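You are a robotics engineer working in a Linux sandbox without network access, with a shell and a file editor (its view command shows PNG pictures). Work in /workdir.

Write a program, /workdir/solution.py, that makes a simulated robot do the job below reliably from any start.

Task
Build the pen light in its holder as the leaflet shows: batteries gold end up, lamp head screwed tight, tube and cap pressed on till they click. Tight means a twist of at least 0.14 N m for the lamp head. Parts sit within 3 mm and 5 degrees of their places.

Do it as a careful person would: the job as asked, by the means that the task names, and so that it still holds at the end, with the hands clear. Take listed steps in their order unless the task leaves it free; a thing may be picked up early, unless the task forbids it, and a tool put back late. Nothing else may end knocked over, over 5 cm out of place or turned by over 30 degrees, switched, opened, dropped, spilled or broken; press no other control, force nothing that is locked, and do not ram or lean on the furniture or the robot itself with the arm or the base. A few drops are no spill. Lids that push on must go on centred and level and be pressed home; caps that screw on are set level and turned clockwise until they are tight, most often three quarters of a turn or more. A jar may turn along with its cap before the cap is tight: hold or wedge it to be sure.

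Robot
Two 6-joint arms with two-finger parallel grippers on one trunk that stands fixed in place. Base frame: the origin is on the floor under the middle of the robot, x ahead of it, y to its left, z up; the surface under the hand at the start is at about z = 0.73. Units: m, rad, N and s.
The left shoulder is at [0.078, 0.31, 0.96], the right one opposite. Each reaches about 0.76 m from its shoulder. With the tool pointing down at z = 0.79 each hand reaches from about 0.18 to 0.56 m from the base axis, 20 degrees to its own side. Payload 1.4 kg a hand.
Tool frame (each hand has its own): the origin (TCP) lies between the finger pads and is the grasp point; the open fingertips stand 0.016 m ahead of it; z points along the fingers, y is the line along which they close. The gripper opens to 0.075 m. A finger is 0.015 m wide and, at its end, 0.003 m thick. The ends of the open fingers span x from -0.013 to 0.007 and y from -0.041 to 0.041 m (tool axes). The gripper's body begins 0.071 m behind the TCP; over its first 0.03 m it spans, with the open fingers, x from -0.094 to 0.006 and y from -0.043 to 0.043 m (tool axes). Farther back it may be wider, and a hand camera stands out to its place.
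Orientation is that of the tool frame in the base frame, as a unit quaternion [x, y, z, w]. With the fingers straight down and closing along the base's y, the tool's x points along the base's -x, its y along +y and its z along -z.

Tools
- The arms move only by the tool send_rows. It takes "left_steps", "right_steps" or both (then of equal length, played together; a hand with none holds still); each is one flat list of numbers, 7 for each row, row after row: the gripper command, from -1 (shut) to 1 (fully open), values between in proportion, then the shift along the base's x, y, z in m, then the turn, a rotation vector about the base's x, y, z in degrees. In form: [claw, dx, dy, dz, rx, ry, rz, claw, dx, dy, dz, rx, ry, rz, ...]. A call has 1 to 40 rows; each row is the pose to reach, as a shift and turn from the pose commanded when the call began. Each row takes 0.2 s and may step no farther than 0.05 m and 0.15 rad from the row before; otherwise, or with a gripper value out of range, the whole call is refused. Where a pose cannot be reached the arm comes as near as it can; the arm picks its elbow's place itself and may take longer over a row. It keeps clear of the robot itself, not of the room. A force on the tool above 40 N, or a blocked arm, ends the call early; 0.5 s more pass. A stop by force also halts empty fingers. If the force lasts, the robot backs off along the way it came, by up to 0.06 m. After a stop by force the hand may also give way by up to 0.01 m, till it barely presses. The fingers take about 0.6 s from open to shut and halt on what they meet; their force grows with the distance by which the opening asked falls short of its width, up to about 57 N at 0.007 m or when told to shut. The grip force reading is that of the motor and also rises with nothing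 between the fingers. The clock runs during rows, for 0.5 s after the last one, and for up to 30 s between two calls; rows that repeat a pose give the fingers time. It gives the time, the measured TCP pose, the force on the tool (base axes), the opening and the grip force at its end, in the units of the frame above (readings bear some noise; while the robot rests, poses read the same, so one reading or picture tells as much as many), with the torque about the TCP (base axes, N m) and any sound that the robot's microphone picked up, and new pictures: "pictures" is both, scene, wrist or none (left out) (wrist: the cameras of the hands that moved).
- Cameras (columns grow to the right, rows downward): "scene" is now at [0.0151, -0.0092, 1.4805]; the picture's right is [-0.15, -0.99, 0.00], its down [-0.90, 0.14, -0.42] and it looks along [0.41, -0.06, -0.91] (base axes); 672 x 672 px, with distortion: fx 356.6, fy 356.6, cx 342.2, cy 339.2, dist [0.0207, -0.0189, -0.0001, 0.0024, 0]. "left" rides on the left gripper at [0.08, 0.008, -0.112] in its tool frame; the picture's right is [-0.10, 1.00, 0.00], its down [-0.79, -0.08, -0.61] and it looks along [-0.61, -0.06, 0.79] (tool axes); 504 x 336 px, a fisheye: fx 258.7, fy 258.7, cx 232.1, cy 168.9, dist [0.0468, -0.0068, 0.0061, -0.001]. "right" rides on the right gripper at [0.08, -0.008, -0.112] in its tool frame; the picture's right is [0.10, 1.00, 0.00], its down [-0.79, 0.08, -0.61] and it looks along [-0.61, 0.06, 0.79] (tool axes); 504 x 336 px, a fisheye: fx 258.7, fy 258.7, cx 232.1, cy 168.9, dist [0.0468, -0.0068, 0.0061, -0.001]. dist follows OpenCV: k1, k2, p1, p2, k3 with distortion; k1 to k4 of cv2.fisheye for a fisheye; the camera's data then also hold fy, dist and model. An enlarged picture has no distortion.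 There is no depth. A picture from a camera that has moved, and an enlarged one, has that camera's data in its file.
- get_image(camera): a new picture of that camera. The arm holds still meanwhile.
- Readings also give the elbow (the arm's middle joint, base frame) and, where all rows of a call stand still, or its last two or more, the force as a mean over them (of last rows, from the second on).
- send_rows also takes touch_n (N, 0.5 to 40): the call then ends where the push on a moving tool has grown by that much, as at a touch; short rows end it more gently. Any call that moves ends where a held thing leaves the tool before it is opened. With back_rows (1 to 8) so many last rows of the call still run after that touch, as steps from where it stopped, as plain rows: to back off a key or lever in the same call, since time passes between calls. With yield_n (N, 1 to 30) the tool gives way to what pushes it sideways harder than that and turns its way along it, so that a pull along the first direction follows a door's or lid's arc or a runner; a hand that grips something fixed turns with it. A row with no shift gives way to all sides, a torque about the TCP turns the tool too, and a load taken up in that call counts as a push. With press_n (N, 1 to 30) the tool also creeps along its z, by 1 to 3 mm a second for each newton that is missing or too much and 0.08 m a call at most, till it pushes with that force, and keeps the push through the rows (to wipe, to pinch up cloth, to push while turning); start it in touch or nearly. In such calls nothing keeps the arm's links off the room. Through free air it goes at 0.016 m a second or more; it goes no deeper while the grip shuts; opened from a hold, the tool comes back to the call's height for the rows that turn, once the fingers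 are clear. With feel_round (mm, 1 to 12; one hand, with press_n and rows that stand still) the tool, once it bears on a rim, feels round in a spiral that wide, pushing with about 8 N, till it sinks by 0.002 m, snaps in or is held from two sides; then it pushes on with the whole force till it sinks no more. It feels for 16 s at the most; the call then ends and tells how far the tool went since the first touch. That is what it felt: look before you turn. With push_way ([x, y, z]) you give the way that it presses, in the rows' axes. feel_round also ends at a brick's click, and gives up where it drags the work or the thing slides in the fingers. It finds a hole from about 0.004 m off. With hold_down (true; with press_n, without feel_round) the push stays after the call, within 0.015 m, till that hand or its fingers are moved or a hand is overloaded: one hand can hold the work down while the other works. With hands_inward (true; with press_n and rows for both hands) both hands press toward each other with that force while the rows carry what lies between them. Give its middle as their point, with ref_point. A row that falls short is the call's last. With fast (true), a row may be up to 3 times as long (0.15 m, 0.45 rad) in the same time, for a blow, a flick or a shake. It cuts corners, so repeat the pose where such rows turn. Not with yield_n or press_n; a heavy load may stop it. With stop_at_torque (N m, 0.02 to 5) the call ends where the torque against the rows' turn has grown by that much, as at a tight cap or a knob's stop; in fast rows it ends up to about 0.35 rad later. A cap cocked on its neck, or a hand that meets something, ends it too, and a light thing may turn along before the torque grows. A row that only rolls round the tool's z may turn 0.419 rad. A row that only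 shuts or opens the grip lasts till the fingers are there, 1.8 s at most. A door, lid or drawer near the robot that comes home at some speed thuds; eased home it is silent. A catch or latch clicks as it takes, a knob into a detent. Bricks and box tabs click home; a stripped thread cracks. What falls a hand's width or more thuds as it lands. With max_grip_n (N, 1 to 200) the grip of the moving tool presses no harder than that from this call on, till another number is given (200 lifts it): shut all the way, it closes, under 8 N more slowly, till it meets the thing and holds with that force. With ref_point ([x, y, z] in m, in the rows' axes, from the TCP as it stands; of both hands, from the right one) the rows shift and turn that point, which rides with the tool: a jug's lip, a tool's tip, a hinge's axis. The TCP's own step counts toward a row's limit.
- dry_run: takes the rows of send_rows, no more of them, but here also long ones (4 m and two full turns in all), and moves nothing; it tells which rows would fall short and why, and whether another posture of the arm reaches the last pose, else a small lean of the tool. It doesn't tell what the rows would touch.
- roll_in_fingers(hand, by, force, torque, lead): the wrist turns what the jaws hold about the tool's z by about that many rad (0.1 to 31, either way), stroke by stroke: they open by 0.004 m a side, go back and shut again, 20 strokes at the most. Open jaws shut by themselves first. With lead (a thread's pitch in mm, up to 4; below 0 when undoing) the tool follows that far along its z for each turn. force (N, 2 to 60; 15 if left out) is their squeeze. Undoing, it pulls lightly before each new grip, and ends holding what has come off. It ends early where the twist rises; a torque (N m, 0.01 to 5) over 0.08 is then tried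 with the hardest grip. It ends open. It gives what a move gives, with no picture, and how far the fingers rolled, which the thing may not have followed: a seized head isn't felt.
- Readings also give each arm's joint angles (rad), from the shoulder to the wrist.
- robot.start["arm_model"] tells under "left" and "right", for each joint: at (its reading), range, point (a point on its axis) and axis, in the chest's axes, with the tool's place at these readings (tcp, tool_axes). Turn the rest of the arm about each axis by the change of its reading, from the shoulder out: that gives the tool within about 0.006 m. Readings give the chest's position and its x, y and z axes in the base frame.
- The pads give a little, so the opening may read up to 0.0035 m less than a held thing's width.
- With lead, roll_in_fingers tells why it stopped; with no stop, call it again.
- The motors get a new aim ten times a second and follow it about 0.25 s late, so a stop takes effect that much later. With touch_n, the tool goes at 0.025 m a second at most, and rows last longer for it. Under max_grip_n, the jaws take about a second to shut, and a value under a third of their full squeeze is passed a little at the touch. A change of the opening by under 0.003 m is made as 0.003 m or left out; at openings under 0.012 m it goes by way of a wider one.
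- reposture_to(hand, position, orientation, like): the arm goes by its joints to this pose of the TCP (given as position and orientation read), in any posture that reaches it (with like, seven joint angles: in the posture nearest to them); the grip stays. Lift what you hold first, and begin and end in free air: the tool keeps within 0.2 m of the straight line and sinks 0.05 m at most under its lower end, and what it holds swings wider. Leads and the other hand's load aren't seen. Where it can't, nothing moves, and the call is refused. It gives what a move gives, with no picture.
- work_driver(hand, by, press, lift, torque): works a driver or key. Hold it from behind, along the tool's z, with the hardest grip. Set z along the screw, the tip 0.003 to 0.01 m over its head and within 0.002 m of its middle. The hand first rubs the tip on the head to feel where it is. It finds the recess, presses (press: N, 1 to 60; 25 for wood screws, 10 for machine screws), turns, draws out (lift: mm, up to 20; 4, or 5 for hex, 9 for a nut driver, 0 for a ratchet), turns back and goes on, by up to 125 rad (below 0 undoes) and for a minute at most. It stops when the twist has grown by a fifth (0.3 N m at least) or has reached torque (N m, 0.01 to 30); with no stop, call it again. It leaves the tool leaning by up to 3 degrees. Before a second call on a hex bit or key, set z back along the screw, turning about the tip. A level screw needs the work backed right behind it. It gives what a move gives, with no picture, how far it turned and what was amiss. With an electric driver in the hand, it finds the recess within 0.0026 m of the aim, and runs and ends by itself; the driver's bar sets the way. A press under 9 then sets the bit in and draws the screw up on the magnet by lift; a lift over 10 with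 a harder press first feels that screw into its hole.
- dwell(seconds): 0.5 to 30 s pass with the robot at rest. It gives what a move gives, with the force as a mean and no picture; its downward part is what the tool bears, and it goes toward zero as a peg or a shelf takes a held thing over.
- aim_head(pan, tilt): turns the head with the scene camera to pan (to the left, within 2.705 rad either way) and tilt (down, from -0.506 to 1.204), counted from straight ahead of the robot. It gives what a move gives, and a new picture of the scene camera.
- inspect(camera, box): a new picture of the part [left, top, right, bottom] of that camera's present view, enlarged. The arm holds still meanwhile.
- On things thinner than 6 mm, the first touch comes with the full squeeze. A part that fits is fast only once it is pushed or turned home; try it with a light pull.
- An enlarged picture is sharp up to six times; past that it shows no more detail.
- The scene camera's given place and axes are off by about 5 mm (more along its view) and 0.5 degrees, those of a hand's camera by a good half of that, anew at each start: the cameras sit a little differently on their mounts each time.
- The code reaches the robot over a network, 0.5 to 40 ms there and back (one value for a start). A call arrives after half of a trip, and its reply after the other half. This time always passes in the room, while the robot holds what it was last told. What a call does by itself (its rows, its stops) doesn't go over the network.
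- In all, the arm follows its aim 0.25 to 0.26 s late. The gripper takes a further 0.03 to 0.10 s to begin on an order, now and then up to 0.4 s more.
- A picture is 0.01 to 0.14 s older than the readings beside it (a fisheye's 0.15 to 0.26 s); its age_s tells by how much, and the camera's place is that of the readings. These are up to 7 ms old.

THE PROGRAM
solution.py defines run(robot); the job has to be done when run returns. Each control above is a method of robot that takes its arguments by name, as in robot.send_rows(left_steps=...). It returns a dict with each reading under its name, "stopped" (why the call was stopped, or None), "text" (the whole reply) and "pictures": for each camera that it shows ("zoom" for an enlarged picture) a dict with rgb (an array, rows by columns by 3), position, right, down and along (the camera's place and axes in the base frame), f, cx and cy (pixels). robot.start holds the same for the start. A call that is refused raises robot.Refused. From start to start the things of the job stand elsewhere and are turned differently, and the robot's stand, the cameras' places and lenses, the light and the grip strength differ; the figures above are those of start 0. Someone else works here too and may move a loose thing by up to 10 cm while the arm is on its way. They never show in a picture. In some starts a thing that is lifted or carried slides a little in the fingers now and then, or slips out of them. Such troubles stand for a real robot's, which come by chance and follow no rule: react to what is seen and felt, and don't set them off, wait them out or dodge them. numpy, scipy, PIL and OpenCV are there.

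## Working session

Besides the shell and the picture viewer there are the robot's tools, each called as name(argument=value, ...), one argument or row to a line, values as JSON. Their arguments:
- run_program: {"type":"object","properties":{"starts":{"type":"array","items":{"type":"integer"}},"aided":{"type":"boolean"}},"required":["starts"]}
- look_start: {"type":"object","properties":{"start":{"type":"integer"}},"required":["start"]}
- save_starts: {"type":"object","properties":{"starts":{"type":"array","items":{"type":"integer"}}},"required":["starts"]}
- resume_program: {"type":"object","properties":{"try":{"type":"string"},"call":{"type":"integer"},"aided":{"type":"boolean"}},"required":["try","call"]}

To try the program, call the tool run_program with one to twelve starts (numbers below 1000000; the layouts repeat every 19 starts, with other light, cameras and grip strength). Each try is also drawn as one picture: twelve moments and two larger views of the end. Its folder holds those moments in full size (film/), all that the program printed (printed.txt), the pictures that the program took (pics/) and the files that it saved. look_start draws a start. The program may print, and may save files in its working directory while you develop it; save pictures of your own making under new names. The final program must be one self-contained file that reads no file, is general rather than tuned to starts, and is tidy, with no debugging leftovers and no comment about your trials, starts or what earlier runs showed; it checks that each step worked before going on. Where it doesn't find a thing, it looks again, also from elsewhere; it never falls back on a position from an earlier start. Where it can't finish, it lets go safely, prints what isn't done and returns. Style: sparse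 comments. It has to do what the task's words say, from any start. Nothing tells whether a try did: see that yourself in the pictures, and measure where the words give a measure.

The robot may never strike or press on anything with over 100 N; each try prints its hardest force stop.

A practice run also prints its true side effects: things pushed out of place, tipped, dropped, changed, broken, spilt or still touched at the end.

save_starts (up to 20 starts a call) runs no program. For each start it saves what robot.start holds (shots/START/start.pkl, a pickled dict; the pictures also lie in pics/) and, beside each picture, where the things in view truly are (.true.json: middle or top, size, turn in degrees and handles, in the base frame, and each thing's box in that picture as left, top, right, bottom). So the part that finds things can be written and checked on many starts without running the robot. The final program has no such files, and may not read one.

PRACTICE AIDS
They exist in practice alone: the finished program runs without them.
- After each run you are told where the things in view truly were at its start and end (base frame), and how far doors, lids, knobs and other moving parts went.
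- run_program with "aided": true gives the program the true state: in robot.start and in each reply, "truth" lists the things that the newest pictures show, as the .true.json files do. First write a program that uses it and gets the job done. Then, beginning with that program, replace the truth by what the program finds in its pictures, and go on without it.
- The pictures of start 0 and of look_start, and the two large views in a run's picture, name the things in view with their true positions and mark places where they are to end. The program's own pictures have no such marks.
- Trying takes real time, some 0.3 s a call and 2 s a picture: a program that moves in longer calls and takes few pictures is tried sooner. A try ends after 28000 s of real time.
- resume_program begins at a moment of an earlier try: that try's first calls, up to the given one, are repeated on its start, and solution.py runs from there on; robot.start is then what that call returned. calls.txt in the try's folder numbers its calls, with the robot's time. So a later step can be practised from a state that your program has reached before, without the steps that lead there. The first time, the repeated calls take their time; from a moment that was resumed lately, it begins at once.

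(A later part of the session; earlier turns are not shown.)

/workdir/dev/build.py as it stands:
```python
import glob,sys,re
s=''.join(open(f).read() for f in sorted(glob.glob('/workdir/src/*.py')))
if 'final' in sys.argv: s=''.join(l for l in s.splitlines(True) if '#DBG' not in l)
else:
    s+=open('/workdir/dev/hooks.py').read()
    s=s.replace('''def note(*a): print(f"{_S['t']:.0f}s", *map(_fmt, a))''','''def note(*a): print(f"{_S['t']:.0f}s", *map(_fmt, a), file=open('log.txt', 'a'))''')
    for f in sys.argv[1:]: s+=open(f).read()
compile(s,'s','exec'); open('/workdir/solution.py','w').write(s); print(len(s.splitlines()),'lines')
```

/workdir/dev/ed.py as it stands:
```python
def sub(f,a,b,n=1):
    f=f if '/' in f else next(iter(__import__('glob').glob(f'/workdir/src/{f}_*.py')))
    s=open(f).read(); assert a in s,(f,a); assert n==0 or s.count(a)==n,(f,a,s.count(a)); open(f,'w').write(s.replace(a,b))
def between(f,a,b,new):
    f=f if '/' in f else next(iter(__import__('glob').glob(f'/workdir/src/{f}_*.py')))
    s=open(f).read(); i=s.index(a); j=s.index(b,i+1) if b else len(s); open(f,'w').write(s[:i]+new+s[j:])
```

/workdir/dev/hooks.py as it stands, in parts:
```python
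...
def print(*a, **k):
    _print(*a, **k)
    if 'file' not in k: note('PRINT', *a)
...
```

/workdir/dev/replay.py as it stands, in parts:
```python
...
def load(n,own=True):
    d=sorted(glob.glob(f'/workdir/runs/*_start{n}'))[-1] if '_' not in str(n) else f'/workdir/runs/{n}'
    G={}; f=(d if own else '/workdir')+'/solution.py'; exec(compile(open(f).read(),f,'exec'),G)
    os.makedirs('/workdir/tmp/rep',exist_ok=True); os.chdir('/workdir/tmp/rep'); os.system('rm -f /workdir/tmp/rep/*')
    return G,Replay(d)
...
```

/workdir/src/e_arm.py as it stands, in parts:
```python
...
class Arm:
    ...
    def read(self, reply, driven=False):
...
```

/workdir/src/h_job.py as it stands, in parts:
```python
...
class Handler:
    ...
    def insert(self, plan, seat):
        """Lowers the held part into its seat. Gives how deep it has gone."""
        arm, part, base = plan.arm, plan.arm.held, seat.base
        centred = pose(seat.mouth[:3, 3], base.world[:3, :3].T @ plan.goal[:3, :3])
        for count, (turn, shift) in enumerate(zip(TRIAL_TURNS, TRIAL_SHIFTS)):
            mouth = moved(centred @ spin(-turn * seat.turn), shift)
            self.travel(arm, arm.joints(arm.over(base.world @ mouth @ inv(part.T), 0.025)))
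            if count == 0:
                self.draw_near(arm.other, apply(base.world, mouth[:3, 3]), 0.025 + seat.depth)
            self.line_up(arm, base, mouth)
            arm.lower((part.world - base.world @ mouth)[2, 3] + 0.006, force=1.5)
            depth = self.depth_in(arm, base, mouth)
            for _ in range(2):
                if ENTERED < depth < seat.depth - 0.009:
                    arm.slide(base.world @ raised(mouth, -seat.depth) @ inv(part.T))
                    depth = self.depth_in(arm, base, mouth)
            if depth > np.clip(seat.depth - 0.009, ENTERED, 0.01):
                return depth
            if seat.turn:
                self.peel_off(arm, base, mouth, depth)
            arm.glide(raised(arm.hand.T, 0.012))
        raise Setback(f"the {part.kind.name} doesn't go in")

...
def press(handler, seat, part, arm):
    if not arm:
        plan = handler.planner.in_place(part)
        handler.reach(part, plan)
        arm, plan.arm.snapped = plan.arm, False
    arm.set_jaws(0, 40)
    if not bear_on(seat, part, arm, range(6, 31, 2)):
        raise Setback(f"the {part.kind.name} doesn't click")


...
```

```bash
cd /workdir && cat > tmp/e.py <<'EOF'
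exec(open('dev/ed.py').read())
sub('h','range(6, 31, 2)','range(10, 35, 4)')
sub('h','''"""Lowers the held part into its seat. Gives how deep it has gone."""''','''"""Lowers the held part into its seat."""''')
sub('h','''                return depth
            if seat.turn''','''                return
            if seat.turn''')
EOF
python3 tmp/e.py && python3 dev/build.py && (time python3 dev/mock.py 8 2>&1 | tail -5); cat dev/hooks.py; cat dev/refind.py
```

```text
1841 lines
1261s PRINT Stopped: neither end of the clear tube takes the end cap. Not fitted: clear tube, pink liner, end cap.
1261s cpu 130
Looking again: the right arm: the held thing left the tool.
Looking again: the left arm: blocked.
Stopped: neither end of the clear tube takes the end cap. Not fitted: clear tube, pink liner, end cap.

# ======== development hooks
import time as _time, traceback as _tb, pickle as _pk
from PIL import Image as _Image
_S = dict(n=0, t=0, truth={}, job=None, said=set())
def _fmt(x):
    if isinstance(x, np.ndarray):
        k = np.array([1e3] * 3 + [57.3] * 3)[:len(x)]
        return "[" + " ".join(f"{v:.1f}" for v in x * k) + "]"
    if isinstance(x, float) and abs(x) < 0.099 and x: return f"{x * 1e3:.1f}mm"
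    if isinstance(x, float): return f"{x:.2f}"
    return str(x)
def note(*a): print(f"{_S['t']:.0f}s", *map(_fmt, a))
def mrad(q): return str(np.round(np.array(q) * 1e3).astype(int).tolist())
def truth(job, *names):
    r = job.scene.camera.robot
    if 'truth' not in r.start: return ''
    r.get_image(camera='scene'); t = _S['truth']; t = t['things'] if isinstance(t, dict) else t; out = 'TRUE'
    for n in names:
        c = [x for x in t if x['name'].endswith(n)]
        if c: x = max(c, key=lambda x: x['centre'][2]); out += f" {n[-4:]} {mrad(x['centre'])} y{x['yaw']:.0f} t{x['tilt']}"
    return out
def _overlay(view, bodies, occ):
    im = np.clip(view.rgb, 0, 255).astype(np.uint8).copy()
    for b in bodies:
        o = Outline(view, b, occ)
        if not len(o): continue
        off, cl = o.offsets(1.5)
        for u, f, c in zip(o.pixels, off, cl):
            cv2.circle(im, tuple(np.round(u * 8).astype(int).tolist()), 9, (0, 255, 0) if abs(f) < 1.5 and c > .15 else (255, 0, 0), -1, cv2.LINE_AA, 3)
    return im[::-1, ::-1] if view.camera.world[2, 1] > 0 else im
_confirm = Scene.confirm
def _c(self, views, *groups, **k):
    view = views[0]; b = groups[-1][0]; before = inv(view.camera.world) @ b.world; snap = {'n': 0}
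    def shot():
        snap['im'] = np.hstack([cv2.resize(np.ascontiguousarray(_overlay(v, sum(groups, []), self.things + self.hands)), (view.size, view.size)) for v in views]); snap['t'] = [self.tally([v], g) for v in views for g in groups]
        snap['d'] = view.camera.world[:3, :3] @ gap(before, inv(view.camera.world) @ b.world)[:3]
    def match(v, *g):
        f = Scene.match(self, v, *g); shot(); snap['n'] += 1
        return f
    self.match = match
    try: ok = _confirm(self, views, *groups, **k)
    finally: del self.match
    if ok: shot()
    _S['n'] += 1; a = groups[0][0]
    _Image.fromarray(snap['im']).save(f"v{_S['n']:03}.jpg", quality=88)
    note(f"   v{_S['n']} {''.join(v.camera.name[0] for v in views)} {a.kind.name[-4:] if a.kind else ''}", *[f"{a / n:.2f}/{n}" for a, n in snap['t']], snap['d'], '*' * (snap['n'] - 1), "" if ok else "REJECTED")
    return ok
Scene.confirm = _c
class _Robot:
    def __init__(s, r): s.r = r; s.start = r.start; s.Refused = r.Refused; _pk.dump(dict(r.start), open('replies.pkl', 'wb'))
    def __getattr__(s, name):
        def call(**k):
            r = getattr(s.r, name)(**k); _S['t'] = r.get('time', _S['t'])
            _pk.dump((name, k, {**r, 'pictures': {c: {**p, 'rgb': None} for c, p in r.get('pictures', {}).items()}}), open('replies.pkl', 'ab'))
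            if r.get('truth'): _S['truth'] = r['truth']
            if name not in ('inspect', 'aim_head', 'get_image'):
                ex = [l for l in r['text'].split('\n') if l and not l.startswith(('left_', 'left joints', 'right_', 'right joints', 'chest', 'head', 'time', 'stops so'))]
                ex = [l for l in ex if l not in _S.setdefault('said', set()) or 'heard' in l or 'stopped' in l]; _S['said'].update(ex)
                if ex: note('TEXT', ' | '.join(ex)[:300])
            return r
        return call
_run = run
_print = print
def print(*a, **k):
    _print(*a, **k)
    if 'file' not in k: note('PRINT', *a)
def run(robot):
    t = _time.process_time()
    try: _run(_Robot(robot))
    except Exception: print(_tb.format_exc()[-900:])
    note('cpu', int(_time.process_time() - t))
_STATES = {}
def _restore(robot):
    import io, base64, zlib
    class U(_pk.Unpickler):
        def persistent_load(s, k): return robot if k == 'robot' else eval(k)
    t = min(_STATES, key=lambda t: abs(t - robot.start['time']))
    scene, base = U(io.BytesIO(zlib.decompress(base64.b64decode(_STATES[t])))).load()
    return Handler(scene), base
# refind.py RUN T : the new finder on the scene pictures that a run took at time T
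exec(open('/workdir/dev/off.py').read().split("if __name__")[0])
import os
def note(*a): print(*[np.round(x*1e3).astype(int) if isinstance(x,np.ndarray) else x for x in a])
def scene_at(run,T):
    d=f'runs/{run}/'; calls=[l.split() for l in open(d+'calls.txt')]; ins=[float(c[1]) for c in calls if c[3]=='inspect']
    z=sorted(glob.glob(d+'pics/*zoom.png'),key=lambda f:int(os.path.basename(f).split('_')[0]))
    o=Off(int(run.split('start')[1])%19); o.raw=load_pic(d+'pics/001_scene.png')
    o.z=sorted([p for p in (load_pic(f) for f,t in zip(z,ins) if abs(t-T)<9) if p['position'][2]>1.3],key=lambda p:p['f'])
    S=Scene(o)
    for a,m in zip(S.arms,(1,-1)): a.hand.T=pose([.29,m*.385,.99],tool_axes(-m*52,45))
    return S
if __name__=='__main__':
    S=scene_at(sys.argv[1],float(sys.argv[2])); c=S.confirm
    def conf(v,*g,**k):
        f=S.match(v,*g); print('   support',S.tally(v,g[0])); f.undo(); return c(v,*g,**k)
    S.confirm=conf; sv=Survey(S.camera.view(BENCH_MIDDLE,.56))
    for k in sys.argv[3:]:
        if k=='PEN':
            G=S.things[-1]; h=S.add(Part(HEAD,pose(-.012*UP),G),spread(1,1)); S.add(Part(TUBE,pose(.024*UP),h),spread(1,1))
        else: S.find(sv,eval(k))
real	2m10.550s
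user	2m10.243s
sys	0m0.911s
```

run_program(
  starts=[10,13,15],
  aided=true,
)

```text
start 10: the program ran to its end; ended at 1391 s after 640 calls; force stops 0; side effects: none; picture: runs/054_start10/film.png
truly, at the start (base frame, m): slim battery middle [0.476, 0.083, 0.757], turned -124.0 degrees; slim battery middle [0.453, 0.05, 0.757], turned -124.0 degrees; slim battery middle [0.431, 0.017, 0.757], turned -124.0 degrees; pink liner middle [0.465, -0.112, 0.78], turned 31.0 degrees; lamp head middle [0.687, 0.029, 0.748], turned 9.0 degrees; clear tube middle [0.655, -0.085, 0.747], turned 23.0 degrees; end cap middle [0.463, -0.254, 0.739], turned 160.0 degrees; battery block middle [0.453, 0.05, 0.739], turned -124.0 degrees; blue liner middle [0.49, -0.38, 0.79], turned -90.0 degrees; peg block middle [0.535, -0.38, 0.744], turned -90.0 degrees; small parcel middle [0.555, 0.32, 0.76], turned -6.0 degrees; pen light grip middle [0.535, -0.15, 0.777], turned -90.0 degrees; small parcel middle [0.575, -0.63, 0.76], turned 7.0 degrees
truly, at the end (base frame, m): slim battery middle [0.531, -0.156, 0.803], turned -147.0 degrees; slim battery middle [0.531, -0.142, 0.803], turned -121.0 degrees; slim battery middle [0.544, -0.15, 0.803], turned -149.0 degrees; pink liner middle [0.534, -0.15, 0.89], turned 67.0 degrees; lamp head middle [0.535, -0.15, 0.827], turned -10.0 degrees; clear tube middle [0.535, -0.15, 0.889], turned 156.0 degrees; end cap middle [0.535, -0.15, 0.942], turned 174.0 degrees; blue liner middle [0.49, -0.38, 0.79], turned -90.0 degrees; peg block middle [0.535, -0.38, 0.744], turned -90.0 degrees; small parcel middle [0.555, 0.32, 0.76], turned -6.0 degrees; pen light grip middle [0.535, -0.15, 0.777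], turned -90.0 degrees; small parcel middle [0.575, -0.63, 0.76], turned 7.0 degrees
The pen light is built.

start 13: the program ran to its end; ended at 1466 s after 669 calls; force stops 0; side effects: none; picture: runs/054_start13/film.png
truly, at the start (base frame, m): slim battery middle [0.436, 0.072, 0.757], turned -73.0 degrees; slim battery middle [0.448, 0.034, 0.757], turned -73.0 degrees; slim battery middle [0.46, -0.004, 0.757], turned -73.0 degrees; pink liner middle [0.484, -0.267, 0.78], turned 175.0 degrees; lamp head middle [0.675, -0.002, 0.748], turned -102.0 degrees; clear tube middle [0.626, -0.22, 0.747], turned -153.0 degrees; end cap middle [0.463, -0.1, 0.739], turned 19.0 degrees; blue liner middle [0.49, -0.38, 0.79], turned -90.0 degrees; small parcel middle [0.555, 0.32, 0.76], turned -6.0 degrees; peg block middle [0.535, -0.38, 0.744], turned -90.0 degrees; small parcel middle [0.575, -0.63, 0.76], turned 7.0 degrees
truly, at the end (base frame, m): slim battery middle [0.543, -0.149, 0.803], turned -62.0 degrees; slim battery middle [0.529, -0.144, 0.803], turned -102.0 degrees; slim battery middle [0.53, -0.156, 0.803], turned -65.0 degrees; pink liner middle [0.534, -0.15, 0.89], turned -174.0 degrees; lamp head middle [0.535, -0.15, 0.827], turned -124.0 degrees; clear tube middle [0.535, -0.15, 0.889], turned -114.0 degrees; end cap middle [0.535, -0.15, 0.942], turned -17.0 degrees; blue liner middle [0.49, -0.38, 0.79], turned -90.0 degrees; small parcel middle [0.555, 0.32, 0.76], turned -6.0 degrees; peg block middle [0.535, -0.38, 0.744], turned -90.0 degrees; pen light grip middle [0.535, -0.15, 0.777], turned -90.0 degrees
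The pen light is built.

start 15: the program ran to its end; ended at 1549 s after 680 calls; force stops 0; side effects: none; picture: runs/054_start15/film.png
truly, at the start (base frame, m): slim battery middle [0.509, 0.19, 0.757], turned -53.0 degrees; slim battery middle [0.534, 0.158, 0.757], turned -53.0 degrees; slim battery middle [0.558, 0.126, 0.757], turned -53.0 degrees; pink liner middle [0.722, -0.109, 0.78], turned 36.0 degrees; lamp head middle [0.546, 0.312, 0.748], turned -45.0 degrees; clear tube middle [0.437, 0.012, 0.747], turned -30.0 degrees; end cap middle [0.623, -0.121, 0.739], turned 118.0 degrees; battery block middle [0.534, 0.158, 0.739], turned -53.0 degrees; blue liner middle [0.59, -0.23, 0.79], turned -90.0 degrees; pen light grip middle [0.635, 0.0, 0.777], turned -90.0 degrees; small parcel middle [0.675, -0.48, 0.76], turned 7.0 degrees
truly, at the end (base frame, m): slim battery middle [0.644, -0.001, 0.803], turned -63.0 degrees; slim battery middle [0.632, 0.006, 0.803], turned -70.0 degrees; slim battery middle [0.633, -0.008, 0.803], turned -43.0 degrees; pink liner middle [0.722, -0.109, 0.78], turned 36.0 degrees; lamp head middle [0.635, 0.0, 0.827], turned -69.0 degrees; clear tube middle [0.635, 0.0, 0.889], turned 150.0 degrees; end cap middle [0.393, 0.319, 0.75], turned 179.0 degrees; blue liner middle [0.59, -0.23, 0.79], turned -90.0 degrees; battery block middle [0.534, 0.158, 0.739], turned -53.0 degrees; small parcel middle [0.655, 0.47, 0.76], turned -6.0 degrees
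Looking again: a pose is out of reach.
Looking again: a pose is out of reach.
Looking again: the left arm: stopped in row 14 (left hand): the arm was blocked; the commanded pose is now the measured one.
Looking again: the fingers don't get round the clear tube.
Looking again: the right arm: stopped in row 19 (right hand): the arm was blocked; the commanded pose is now the measured one.
Looking again: the left arm: stopped in row 14 (left hand): the arm was blocked; the commanded pose is now the measured one.
Looking again: the left arm: stopped in row 14 (left hand): the arm was blocked; the commanded pose is now the measured one.
Looking again: the left arm: stopped in row 14 (left hand): the arm was blocked; the commanded pose is now the measured one.
Looking again: the left arm: stopped in row 14 (left hand): the arm was blocked; the commanded pose is now the measured one.
Stopped: the clear tube could not be fitted. Not fitted: clear tube, pink liner, end cap.
```

```bash
cd /workdir; dev/s 054_start15 | cut -c1-200 | head -120
```

```text
054_start15 
  10s bat L 0.0 56: m3 w9.5 m8 d7.2 d14.6 g1/.1/.04 
  114s bat L 0.0 48: m1 w9.2 m7 d6.5 d21.2 g1/1/.02 
  193s bat L 0.0 56: m3 w9.5 m8 d6.7 d18.6 g1/1/1 
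  284s head L 0.0 48: m2 w37.0 m7 d5.9 f0.09 <a pose is out of reach.> ok[-0.0 -0.2 -7.0] <a pose is out of reach.> ok[0.0 -0.2 -7.6] tw15:0.28>0.31 0.41 ok[-0.0 -0.2 -12.0] 
  819s tube L 0.0 80: m2 w33.3 m4 d6.2 ok[-0.4 0.2 21.9] 
  901s cap R 8.4 56 R 4.0 48: m1 w38.7 
  970s cap L 3.3 52: m3 w39.0 m7 d3.7 ok[-0.4 -0.1 102.2] H126.6 H126.3  t0 m2 w39.0 !v94l !v95r !v96s NOT[0.0 0.0 101.0] <the left arm: stopped in row 14 (left hand): the arm was blocked; the command
```

```bash
cd /workdir && cat dev/s dev/t dev/g; for s in 10 13; do dev/g $s 'GAUGE|PRINT|pressed' | cut -c1-200; done
```

```text
#!/usr/bin/env python3
# s [RUN] : compact story of each start of the newest (or given) run
import glob,sys,re
ds=sorted(glob.glob('/workdir/runs/*_start*')); r=sys.argv[1] if len(sys.argv)>1 else ds[-1].split('/')[-1][:3]
for d in [d for d in ds if f'/{r}' in d]:
    o=[]; m=0; tw=0; pf=None
    for l in open(d+'/log.txt'):
        w=l.split()
        if len(w)<2: continue
        k=w[1]
        if k=='miss': m+=1; continue
        if k[0]=='v' and k[1:].isdigit():
            if 'REJ' in l: o.append('!'+k+w[2])
            continue
        if k=='PLAN': o.append('\n  '+w[0]+' '+re.sub(r' \[.*?\]| -$','',' '.join(w[2:])).replace('left','L').replace('right','R').replace('battery','bat').replace('lamp ','').replace('clear ','').replace('pink ','').replace('end ','')+':')
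        elif k=='width': o.append(f'm{m} w{w[2][:-2]}'); m=0
        elif k=='depth': o.append((f'm{m} ' if m else '')+'d'+w[2].replace('mm','')+('('+w[3][:-2]+')' if w[3][0]!='[' and abs(float(w[2].strip('m'))-float(w[3].strip('m')))>2 else '')); m=0
        elif k=='twist':
            tw+=1
            if w[2]!='20': o.append(f'tw{tw}:{last}>{w[3]}' if l20 else w[3]); m=0
            last=w[3]; l20=w[2]=='20'; o+=['f'+last]*(tw==3)
        elif k=='pressed': pf=w[2] if w[2]!='3' else None
        elif k=='GAUGE' and w[2]!='TRUE': o.append('H'+w[4].strip(']')+(' '+re.search(r' t\d+',l)[0] if 'TRUE' in l else ''))
        elif k=='gold': o.append('g'+'/'.join(re.findall(r'\d\.\d+',l)).replace('0.','.').replace('1.0','1').replace('.0/','0/'))
        elif k=='seated':
            if pf: o.append('F'+pf); pf=None
            if w[2]!='True' or not o[-1].startswith('g'): o.append(('ok' if w[2]=='True' else 'NOT')+' '.join(w[3:6]))
        elif k=='PRINT': o.append('<'+' '.join(w[2:]).replace('Looking again: ','')[:90]+'>')
        elif k=='TEXT' and not re.search('snap|torque|left the tool|Torques|grip is|max_grip',l): o.append('{'+' '.join(w[2:])[:70]+'}')
        elif k=='cpu': o.append(w[0])
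    print(d.split('/')[-1],*o)
#!/bin/bash
# t START t0 t1 : compact log
d=$(ls -d /workdir/runs/*_start$1 | tail -1)
awk -v a=$2 -v b=$3 '{t=$1+0} t>=a && t<=b' $d/log.txt | grep -v "stops so far: [0-9]*$" | cut -c1-110 | sed 's/  */ /g; s/above//; s/ lean//; s/mm//g; s/miss //' | paste -sd'|' | sed -E 's/\|([0-9]+s) v/\n\1 v/g; s/\|[0-9]+s/ |/g; s/  +/ /g'
#!/bin/bash
# g START PATTERN : grep newest log compactly
d=$(ls -d /workdir/runs/*_start$1 | tail -1)
grep -E "${2:-pen |depth|PRINT|PLAN|pressed|REJ}" $d/log.txt | cut -c1-130 | sed 's/  */ /g; s/mm//g; s/ -\?0\.0\]/]/'
1023s pressed 3 [1.8 0.8 7.2]
1060s GAUGE [-1.1 -0.1 126.6]
1060s GAUGE [-1.3 -0.2 126.3] TRUE tube [534, -150, 890] y157 t0 cap [534, -150, 945] y170 t0
1125s GAUGE TRUE tube [534, -150, 890] y157 t0 cap [319, -323, 750] y149 t90
1154s pressed 10 [0.8 1.0 48.2]
1158s pressed 14 [1.0 1.1 48.7]
1163s pressed 18 [1.6 1.3 47.8]
1356s pressed 10 [1.7 0.5 14.1]
1360s pressed 14 [2.2 0.7 13.8]
1365s pressed 18 [1.8 0.6 12.6]
1389s PRINT The pen light is built.
1043s pressed 3 [1.2 0.4 8.8]
1077s GAUGE [-0.8 -0.0 126.9]
1077s GAUGE [-1.1 -0.1 126.6] TRUE tube [535, -150, 890] y-116 t0 cap [535, -150, 945] y-17 t0
1162s GAUGE TRUE tube [535, -150, 890] y-115 t0 cap [358, 195, 739] y24 t0
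1202s pressed 10 [-0.8 -0.2 50.3]
1206s pressed 14 [-1.1 -0.0 47.7]
1432s pressed 10 [3.5 1.1 11.3]
1436s pressed 14 [3.7 1.2 11.4]
1440s pressed 18 [4.2 1.3 11.5]
1446s pressed 22 [3.6 1.1 10.2]
1465s PRINT The pen light is built.
```

```bash
cd /workdir && dev/s 054 | cut -c1-700; dev/t 15 1080 1500 | cut -c1-400 | head -60
```

```text
054_start10 
  11s bat R 0.0 44: m3 w9.4 m13 d7.9 d18.5 g1/.12/.0 
  139s bat L 0.0 48: m2 w9.4 m7 d7.7 d23.1(21.0) g.83/1/.0 
  230s bat R 0.0 56: m1 w9.4 m8 d6.1 d20.9 g.81/1/1 
  322s head L 1.9 52: m3 w37.2 m7 d5.7 f0.10 tw15:0.35>0.11 0.51 ok[0.0 -0.1 -12.1] 
  744s tube R 8.6 -68 L 3.1 -44: m4 w33.1 
  868s tube R 0.0 72: m5 w32.9 m9 d6.4 ok[-0.6 0.2 24.8] 
  965s cap R 0.2 28: m2 w38.7 m3 d5.3 ok[-0.5 0.0 102.1] H126.6 H126.3  t0 m1 w38.9 !v85l !v86r !v87s NOT[0.0 0.0 101.0] F18 ok[-0.3 0.3 24.0] 
  1176s liner R 0.1 36: m4 w27.4 m7 d6.9 d73.7 ok[-0.5 1.0 7.2] 
  1272s cap R 0.0 80: m1 w38.9 m10 d10.0 F18 ok[-0.2 -0.1 100.8] <The pen light is built.> 1389s
054_start13 
  10s bat L 0.0 52: m2 w9.5 m9 d5.5 d19.9 g.5/.19/.0 
  114s bat R 0.0 52: m3 w9.2 m11 d6.6 d21.7 g.58/1/.0 
  228s bat L 0.0 56: m4 w9.5 m8 d9.0 d22.0 g.83/1/.77 
  331s head L 0.8 48: m4 w37.0 m7 d5.9 f0.07 tw15:0.28>0.23 0.39 ok[0.1 -0.1 -11.7] 
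  777s tube R 6.4 84 R 2.3 -100: m2 w32.8 
  861s tube R 0.0 72: m4 w32.5 m8 d6.4 ok[-0.6 -0.0 24.9] 
  964s cap R 0.2 28: m4 w38.6 m8 d5.5 ok[-0.5 0.1 102.9] H126.9 H126.6  t0 m2 w38.6 !v85l !v86r !v87s NOT[0.0 0.0 101.0] F14 ok[-0.4 0.2 24.1] 
  1222s liner R 0.6 36: m5 w27.2 m7 d-1.0 d-5.3 m8 d5.9 d71.5 ok[-0.2 -0.1 7.7] 
  1355s cap R 0.1 28: m1 w38.6 m7 d9.3 F22 ok[0.1 -0.0 100.9] <The pen light is built.> 1465s
054_start15 
  10s bat L 0.0 56: m3 w9.5 m8 d7.2 d14.6 g1/.1/.04 
  114s bat L 0.0 48: m1 w9.2 m7 d6.5 d21.2 g1/1/.02 
  193s bat L 0.0 56: m3 w9.5 m8 d6.7 d18.6 g1/1/1 
  284s head L 0.0 48: m2 w37.0 m7 d5.9 f0.09 <a pose is out of reach.> ok[-0.0 -0.2 -7.0] <a pose is out of reach.> ok[0.0 -0.2 -7.6] tw15:0.28>0.31 0.41 ok[-0.0 -0.2 -12.0] 
  819s tube L 0.0 80: m2 w33.3 m4 d6.2 ok[-0.4 0.2 21.9] 
  901s cap R 8.4 56 R 4.0 48: m1 w38.7 
  970s cap L 3.3 52: m3 w39.0 m7 d3.7 ok[-0.4 -0.1 102.2] H126.6 H126.3  t0 m2 w39.0 !v94l !v95r !v96s NOT[0.0 0.0 101.0] <the left arm: stopped in row 14 (left hand): the arm was blocked; the commanded pose is no> F18 ok[-0.1 0.1 24.1] <the fingers don't get round the clear tube.> ok[-0.2 0.2 24.0] {stopped in row 19 (right hand): the arm was blocked; the commanded pos} <the right arm: stopped in row 19 (right hand): the arm was blocked; the commanded pose is > F26 ok[-0.2 0.3 23.9] {stopped in row 14 (left hand): the arm was blocked; the commanded pose} <the left arm: stopped in row 14 (left hand): the arm was blocked; the commanded pose is no> F18 ok[-0.2 0.3 23.9] {stopped in row 14 (lef
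1080s v87 l head 0.85/154 1.00/116 [0.9 -0.7 1.3] 
1080s v88 r head 0.81/152 1.00/116 [-0.2 0.6 -0.5] * | GAUGE [-1.0 0.5 126.6]
1080s v89 llrr head 0.76/106 0.00/20 0.00/20 1.00/116 0.71/106 0.00/20 0.00/20 1.00/116 [-0.8 0.8 0.1] * | GAUGE [-1.3 0.4 126.3] TRUE tube [635, 0, 890] y151 t0 cap [635, 0, 945] y153 t0
1105s v90 l cap 0.92/207 [2.5 1.1 -0.2] 
1109s v91 l cap 0.76/116 [-0.6 -0.8 0.5] * | [-0.4 2.3] 9.4 0.30 | [-0.0 0.9] 5.7 0.40 | grasp error [0.1 0.9 3.6 -0.3 -0.6 -0.1] | width 39.0
1123s v92 l cap 0.63/99 [-0.1 0.1 0.5] * | in hand [-4.1 0.1 -0.9 -0.0 -0.1 0.2]
1135s v93 l cap 0.70/99 [0.0 -0.1 -0.1] * | [-1.5 -0.9] 8.6 0.30 | GAUGE TRUE tube [635, 0, 890] y149 t0 cap [393, 319, 750] y179 t90
1157s v94 l tube 0.75/502 0.18/68 [-0.2 -1.2 7.2] * REJECTED
1157s v95 r tube 0.79/501 0.16/68 [2.1 0.4 8.2] * REJECTED
1157s v96 s tube 0.79/532 0.18/68 [1.4 -0.1 9.6] REJECTED | seated False [0.0 0.0 101.0] [0.0 0.0]
1168s v97 l tube 0.74/369 [1.4 1.2 0.3] * 
1172s v98 l tube 0.88/274 [1.3 1.8 0.5] | [1.0 2.1] 6.8 0.50 | [-0.2 -0.1] 6.8 0.50 | grasp error [-0.1 -0.1 0.7 -0.3 -0.4 -0.6] | pressed 10 [-0.2 0.3 48.5] | pressed 14 [0.3 0.1 48.3] | pressed 18 [0.8 -0.1 49.2] | TEXT heard: snap | stopped in row 14 (left hand): the arm was blocked; the coanded pose is now the mea | rebased [0, 12, -22, -6, -1, 2] | PRINT Looking again: the left arm: stopped i
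1211s v99 l head 0.91/251 0.67/327 [-1.6 0.9 -1.1] * 
1211s v100 r head 0.92/247 0.72/314 [1.9 -1.0 -0.9] * 
1211s v101 s head 0.86/295 0.71/305 [-0.2 -0.1 0.0] | seated True [-0.1 0.1 24.1] [-0.2 -0.1]
1224s v102 r tube 0.73/370 [-0.3 -4.7 0.3] * 
1229s v103 r tube 0.79/246 [1.8 1.6 -4.6] * | [3.4 1.3] 13.6 0.30 | [-0.1 -0.3] 10.1 0.20 | grasp error [0.6 0.1 5.9 0.3 -0.4 -0.0] | PRINT Looking again: the fingers don't get round the clear tube.
1252s v104 l head 0.91/246 0.63/306 [-0.1 0.3 -0.7] * 
1252s v105 r head 0.89/246 0.70/306 [0.6 -1.3 -1.1] * 
1252s v106 s head 0.87/294 0.70/304 [-0.2 -0.1 0.0] | seated True [-0.2 0.2 24.0] [-0.1 -0.1]
1263s v107 r tube 0.78/379 [-0.6 -1.8 -0.6] * 
1268s v108 r tube 0.81/226 [2.2 -1.8 -4.1] * | [3.2 -0.6] 8.3 0.50 | [1.4 0.7] 7.9 1.00 | [-0.0 0.1] 9.4 1.30 | grasp error [0.2 0.1 -0.3 -0.0 1.2 0.6] | pressed 10 [0.5 -0.1 50.1] | pressed 14 [1.1 0.2 50.5] | pressed 18 [1.5 0.4 51.3] | pressed 22 [1.7 0.4 51.3] | pressed 26 [1.6 0.4 50.5] | TEXT stopped in row 19 (right hand): the arm was blocked; the coanded pose is now the measured one | reba
1323s v109 l head 0.91/245 0.65/304 [0.4 0.4 -1.1] * 
1323s v110 r head 0.89/246 0.72/306 [0.1 -0.9 0.7] * 
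1323s v111 s head 0.86/295 0.69/304 [-0.2 0.0 0.0] | seated True [-0.2 0.3 23.9] [0.0 -0.1]
1337s v112 l tube 0.81/349 [0.4 1.6 -1.2] * 
1340s v113 l tube 0.83/272 [0.2 0.5 1.0] * | [0.8 2.1] 5.4 0.70 | [0.4 1.6] 6.6 0.50 | [-0.3 1.1] 8.8 0.20 | grasp error [-0.3 1.0 -0.0 -0.1 -0.0 0.2] | pressed 10 [-0.4 -0.8 49.4] | pressed 14 [1.0 -1.5 50.9] | pressed 18 [0.5 -1.3 49.6] | TEXT stopped in row 14 (left hand): the arm was blocked; the coanded pose is now the measured one | rebased [0, 10, -23, -5, 2, 0] | PRINT Looking again: the l
1388s v114 l head 0.91/245 0.62/304 [-1.3 -1.2 -2.7] * 
1388s v115 r head 0.91/246 0.72/306 [0.1 0.0 0.4] * 
1388s v116 s head 0.86/294 0.73/304 [-0.2 -0.2 -0.0] | seated True [-0.2 0.3 23.9] [-0.1 -0.1]
1402s v117 l tube 0.86/353 [1.4 1.9 -0.0] 
1405s v118 l tube 0.82/274 [-1.0 -1.8 0.0] * | [-1.4 -2.2] 7.5 0.40 | [-0.2 -0.1] 7.5 0.40 | grasp error [-0.2 -0.2 -0.0 -0.2 -0.3 0.6] | pressed 10 [0.1 0.0 49.3] | pressed 14 [0.3 -0.1 49.6] | pressed 18 [0.4 -0.2 49.5] | TEXT stopped in row 14 (left hand): the arm was blocked; the coanded pose is now the measured one | rebased [0, 14, -22, -14, 0, -2] | PRINT Looking again: the left arm: stoppe
1443s v119 l head 0.90/246 0.67/303 [-0.5 -0.9 -3.0] * 
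1443s v120 r head 0.90/246 0.69/306 [-0.8 0.6 1.6] * 
1443s v121 s head 0.86/294 0.79/304 [-0.0 -0.3 -0.0] | seated True [-0.4 0.5 23.8] [-0.0 -0.2]
1456s v122 l tube 0.79/349 [0.4 1.2 -0.3] * 
1460s v123 l tube 0.84/274 [0.1 -0.3 0.9] * | [0.1 0.6] 7.3 0.30 | grasp error [0.1 0.6 0.5 -0.1 -0.1 -0.3] | pressed 10 [-0.4 -0.6 48.2] | pressed 14 [0.1 -0.9 47.8] | pressed 18 [0.4 -1.0 49.0] | TEXT stopped in row 14 (left hand): the arm was blocked; the coanded pose is now the measured one | rebased [0, 17, -28, -28, 0, 2] | PRINT Looking again: the left arm: stopped in row 14 (left hand): th
1495s v124 l head 0.89/246 0.61/304 [-0.7 -0.7 -1.6] * 
1495s v125 r head 0.91/246 0.69/306 [-0.4 0.3 0.9] * 
1495s v126 s head 0.87/294 0.69/304 [-0.2 -0.2 -0.0] | seated True [-0.4 0.3 24.0] [-0.1 0.1]
```

View /workdir/runs/054_start15/film.png

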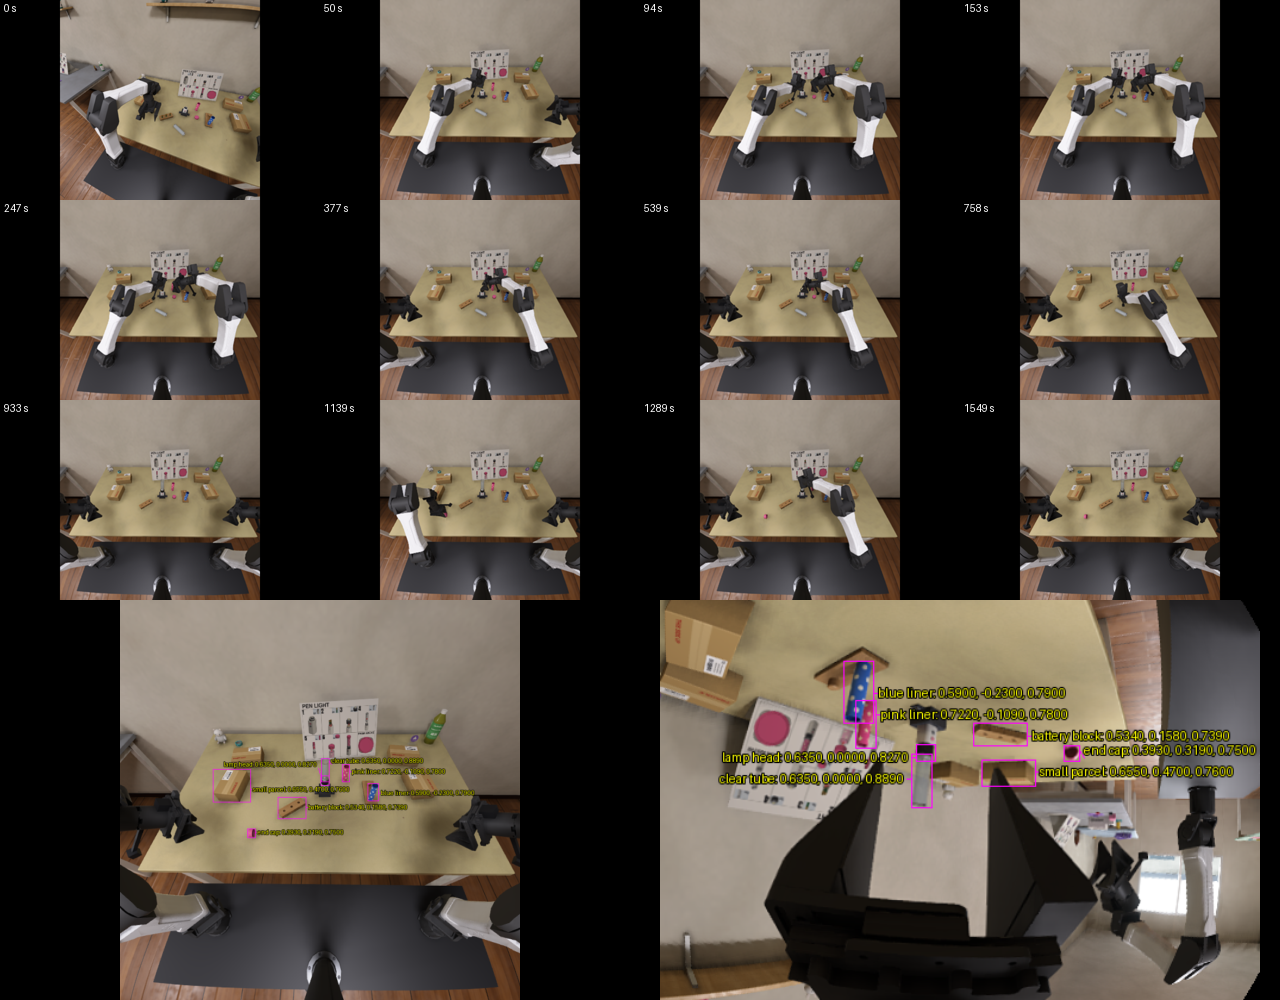

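```bash
cd /workdir && dev/t 15 345 820 | cut -c1-520 | head -40; cat dev/layouts.json | head -c 1500
```

```text
348s v47 lr head 0.82/94 0.97/110 0.88/67 0.97/90 [-1.1 -0.1 -0.3] * | depth 5.9 6.1 [-0.2 0.0 0.0] [-0.0 -0.0]
378s v48 r head 0.91/180 [0.6 0.0 1.4] 
385s v49 r head 0.78/86 [-0.8 0.6 -0.3] * | [0.2 -1.6] 4.8 0.60 | [-0.8 0.1] 5.5 0.30 | grasp error [-0.6 0.2 1.3 -0.1 0.2 0.1] | twist 20 0.06 37.2 [0.9 -0.8 9.3] | twist 20 0.06 37.2 [1.0 0.3 4.3] | twist 20 0.09 37.2 [2.6 -0.9 7.4] | PRINT Looking again: a pose is out of reach.
474s v50 l grip 0.98/149 0.93/115 [-0.3 1.1 1.7] 
474s v51 r grip 0.98/148 0.89/115 [-0.9 -0.2 -3.6] 
474s v52 s grip 0.90/186 0.84/126 [-0.4 -0.1 0.0] | seated True [-0.0 -0.2 -7.0] [0.4 -0.1]
486s v53 r head 0.90/172 [0.9 -0.4 0.9] 
491s v54 r head 0.84/86 [-0.5 1.6 1.4] * | [0.2 -0.1] 8.0 0.60 | grasp error [0.4 -0.0 1.2 0.2 -0.4 -0.2] | twist 20 0.09 37.2 [-0.2 0.6 1.8] | PRINT Looking again: a pose is out of reach.
520s v55 l grip 0.97/147 0.92/115 [0.1 0.2 4.6] 
520s v56 r grip 0.97/148 0.88/115 [-1.2 1.0 -2.5] 
520s v57 s grip 0.90/186 0.83/126 [-0.3 0.1 0.0] | seated True [0.0 -0.2 -7.6] [0.3 0.0]
530s v58 r head 0.94/178 [0.6 -0.6 0.8] 
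535s v59 r head 0.80/86 [0.2 -0.2 0.1] * | [0.8 -0.9] 6.5 0.60 | [0.3 -0.4] 8.4 0.70 | grasp error [0.9 -0.3 2.8 0.6 -0.5 0.4] | twist 20 0.07 37.2 [-0.5 -0.4 2.8] | twist 20 0.05 37.2 [2.1 -0.9 9.1] | twist 20 0.10 37.0 [0.2 1.3 5.0] | twist 20 0.09 37.2 [1.1 -0.0 5.1] | twist 20 0.08 36.7 [-1.2 0.6 -2.4] | twist 20 0.11 37.5 [-0.6 0.1 -2.3] | twist 20 0.11 37.2 [1.0 -0.7 3.4] | twist 20 0.09 37.0 [0.5 0.8 2.1] | twist 20 0.08 37.2 [0.1 -0.9 3.8] | TEXT stopped in row 35 (right hand): the torque grew by the amount
819s v60 l grip 0.98/145 0.96/104 [-0.1 0.1 0.0] 
819s v61 r grip 0.98/146 0.95/104 [-0.8 0.4 -3.0] 
819s v62 s grip 0.90/182 0.83/114 [-0.2 0.1 0.0] | seated True [-0.0 -0.2 -12.0] [0.6 0.0] | TRUE tube [437, 12, 747] y-30 t90 iner [590, -230, 790] y-90 t0 cap [623, -121, 739] y118 t0 | PLAN clear tube left 0.0 80 [637, -2, 834] -
{"0": [{"name": "slim battery", "centre": [0.447, 0.026, 0.757], "size": [0.01, 0.01, 0.044], "yaw": -97.0, "tilt": 0, "foot_top_z": [0.735, 0.779], "box": [169, 144, 179, 163]}, {"name": "slim battery", "centre": [0.443, -0.014, 0.757], "size": [0.01, 0.01, 0.044], "yaw": -97.0, "tilt": 0, "foot_top_z": [0.735, 0.779], "box": [144, 146, 156, 162]}, {"name": "slim battery", "centre": [0.438, -0.054, 0.757], "size": [0.01, 0.01, 0.044], "yaw": -97.0, "tilt": 0, "foot_top_z": [0.735, 0.779], "box": [121, 146, 133, 163]}, {"name": "pink liner", "centre": [0.33, -0.195, 0.78], "size": [0.028, 0.028, 0.1], "yaw": -147.0, "tilt": 0, "foot_top_z": [0.73, 0.83], "box": [-2, 95, 50, 145]}, {"name": "lamp head", "centre": [0.513, 0.167, 0.748], "size": [0.038, 0.038, 0.036], "yaw": -172.0, "tilt": 0, "foot_top_z": [0.73, 0.766], "box": [256, 154, 279, 181]}, {"name": "clear tube", "centre": [0.607, 0.007, 0.747], "size": [0.034, 0.034, 0.112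], "yaw": 142.0, "tilt": 90, "foot_top_z": [0.73, 0.764], "box": [166, 196, 217, 230]}, {"name": "end cap", "centre": [0.674, -0.224, 0.739], "size": [0.04, 0.04, 0.019], "yaw": -150.0, "tilt": 0, "foot_top_z": [0.73, 0.749]}, {"name": "battery block", "centre": [0.443, -0.014, 0.739], "size": [0.13, 0.044, 0.018], "yaw": -97.0, "tilt": 0, "foot_top_z": [0.73, 0.748], "box": [112, 129, 195, 160]}, {"name": "pen light grip", "centre": [0.535, -0.15, 0.777], "size": [0.037, 0.037, 0.087], "yaw": -90.0, "tilt": 0, "foot_top_z": [0.734, 0.821], "box": [
```

```bash
cd /workdir && cat dev/replay.py; dev/g 15 'twist|PRINT' | head -8; python3 - <<'EOF'
import pickle, numpy as np
f=open('runs/054_start15/replies.pkl','rb'); pickle.load(f)
while True:
    try: n,k,r=pickle.load(f)
    except EOFError: break
    if n=='send_rows' and (425<r['time']<462 or 494<r['time']<512): print(round(r['time']),len(k.get('right_steps',[]))//7,r['right_joint angles'],r['right_width'])
EOF
```

```text
# replay.py RUN : G = the run's program, R = a robot that repeats its replies
import os,sys
exec(open('/workdir/dev/off.py').read().split("if __name__")[0])
class Done(BaseException): pass
class Replay:
    class Refused(Exception): pass
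    def __init__(s,d,stop=10**9):
        s.d=d; f=open(d+'/replies.pkl','rb'); s.start=pickle.load(f); s.L=[]; s.i=0; s.stop=stop; s.z=sorted(glob.glob(d+'/pics/*zoom.png'),key=lambda f:int(os.path.basename(f).split('_')[0])); s.k=0
        try:
            while 1: s.L.append(pickle.load(f))
        except EOFError: pass
    def __getattr__(s,name):
        def call(**k):
            if s.i>=min(len(s.L),s.stop) or s.L[s.i][0]!=name: raise Done()
            r=s.L[s.i][2]; s.i+=1
            for c,p in r['pictures'].items():
                if c=='zoom': p['rgb']=load_pic(s.z[s.k])['rgb']; s.k+=1
                else: p['rgb']=load_pic(sorted(glob.glob(s.d+f'/pics/*{c}.png'))[1])['rgb']
            return r
        return call
def load(n,own=True):
    d=sorted(glob.glob(f'/workdir/runs/*_start{n}'))[-1] if '_' not in str(n) else f'/workdir/runs/{n}'
    G={}; f=(d if own else '/workdir')+'/solution.py'; exec(compile(open(f).read(),f,'exec'),G)
    os.makedirs('/workdir/tmp/rep',exist_ok=True); os.chdir('/workdir/tmp/rep'); os.system('rm -f /workdir/tmp/rep/*')
    return G,Replay(d)
def go(G,R):
    try: G['run'](R)
    except Done: pass
I=lambda q: ' '.join(f'{v:4.0f}' for v in np.array(q)*1e3)
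410s twist 20 0.06 37.2 [0.9 -0.8 9.3]
435s twist 20 0.06 37.2 [1.0 0.3 4.3]
460s twist 20 0.09 37.2 [2.6 -0.9 7.4]
463s PRINT Looking again: a pose is out of reach.
506s twist 20 0.09 37.2 [-0.2 0.6 1.8]
509s PRINT Looking again: a pose is out of reach.
558s twist 20 0.07 37.2 [-0.5 -0.4 2.8]
584s twist 20 0.05 37.2 [2.1 -0.9 9.1]
426 3 [0.29, 1.299, 0.0, 0.717, 0.286, 0.613, -0.597] 0.0372
435 36 [0.607, 1.045, 0.0, 1.312, -0.319, 2.119, 0.258] 0.0372
436 6 [0.604, 1.042, 0.0, 1.312, -0.323, 2.119, 0.26] 0.0372
438 3 [0.604, 1.042, 0.0, 1.312, -0.323, 2.119, 0.26] 0.0583
443 24 [0.288, 1.473, 0.0, 0.342, 0.552, 0.569, -0.663] 0.0583
447 18 [0.291, 1.321, 0.0, 0.686, 0.314, 0.604, -0.599] 0.0583
448 3 [0.291, 1.309, 0.0, 0.684, 0.314, 0.604, -0.599] 0.0583
450 3 [0.291, 1.304, 0.0, 0.693, 0.302, 0.613, -0.597] 0.0372
460 36 [0.602, 1.038, 0.0, 1.323, -0.337, 2.11, 0.257] 0.0372
462 6 [0.6, 1.037, 0.0, 1.323, -0.339, 2.108, 0.258] 0.0372
495 6 [0.291, 1.302, 0.0, 0.696, 0.316, 0.618, -0.606] 0.0583
497 3 [0.291, 1.311, 0.0, 0.695, 0.316, 0.62, -0.607] 0.0375
506 35 [0.606, 1.044, 0.0, 1.321, -0.325, 2.117, 0.276] 0.0372
508 6 [0.602, 1.042, 0.0, 1.321, -0.326, 2.117, 0.278] 0.0372
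509 3 [0.604, 1.042, 0.0, 1.321, -0.326, 2.117, 0.276] 0.0583
512 9 [0.602, 0.972, 0.0, 1.309, -0.237, 2.117, 0.278] 0.0583
```

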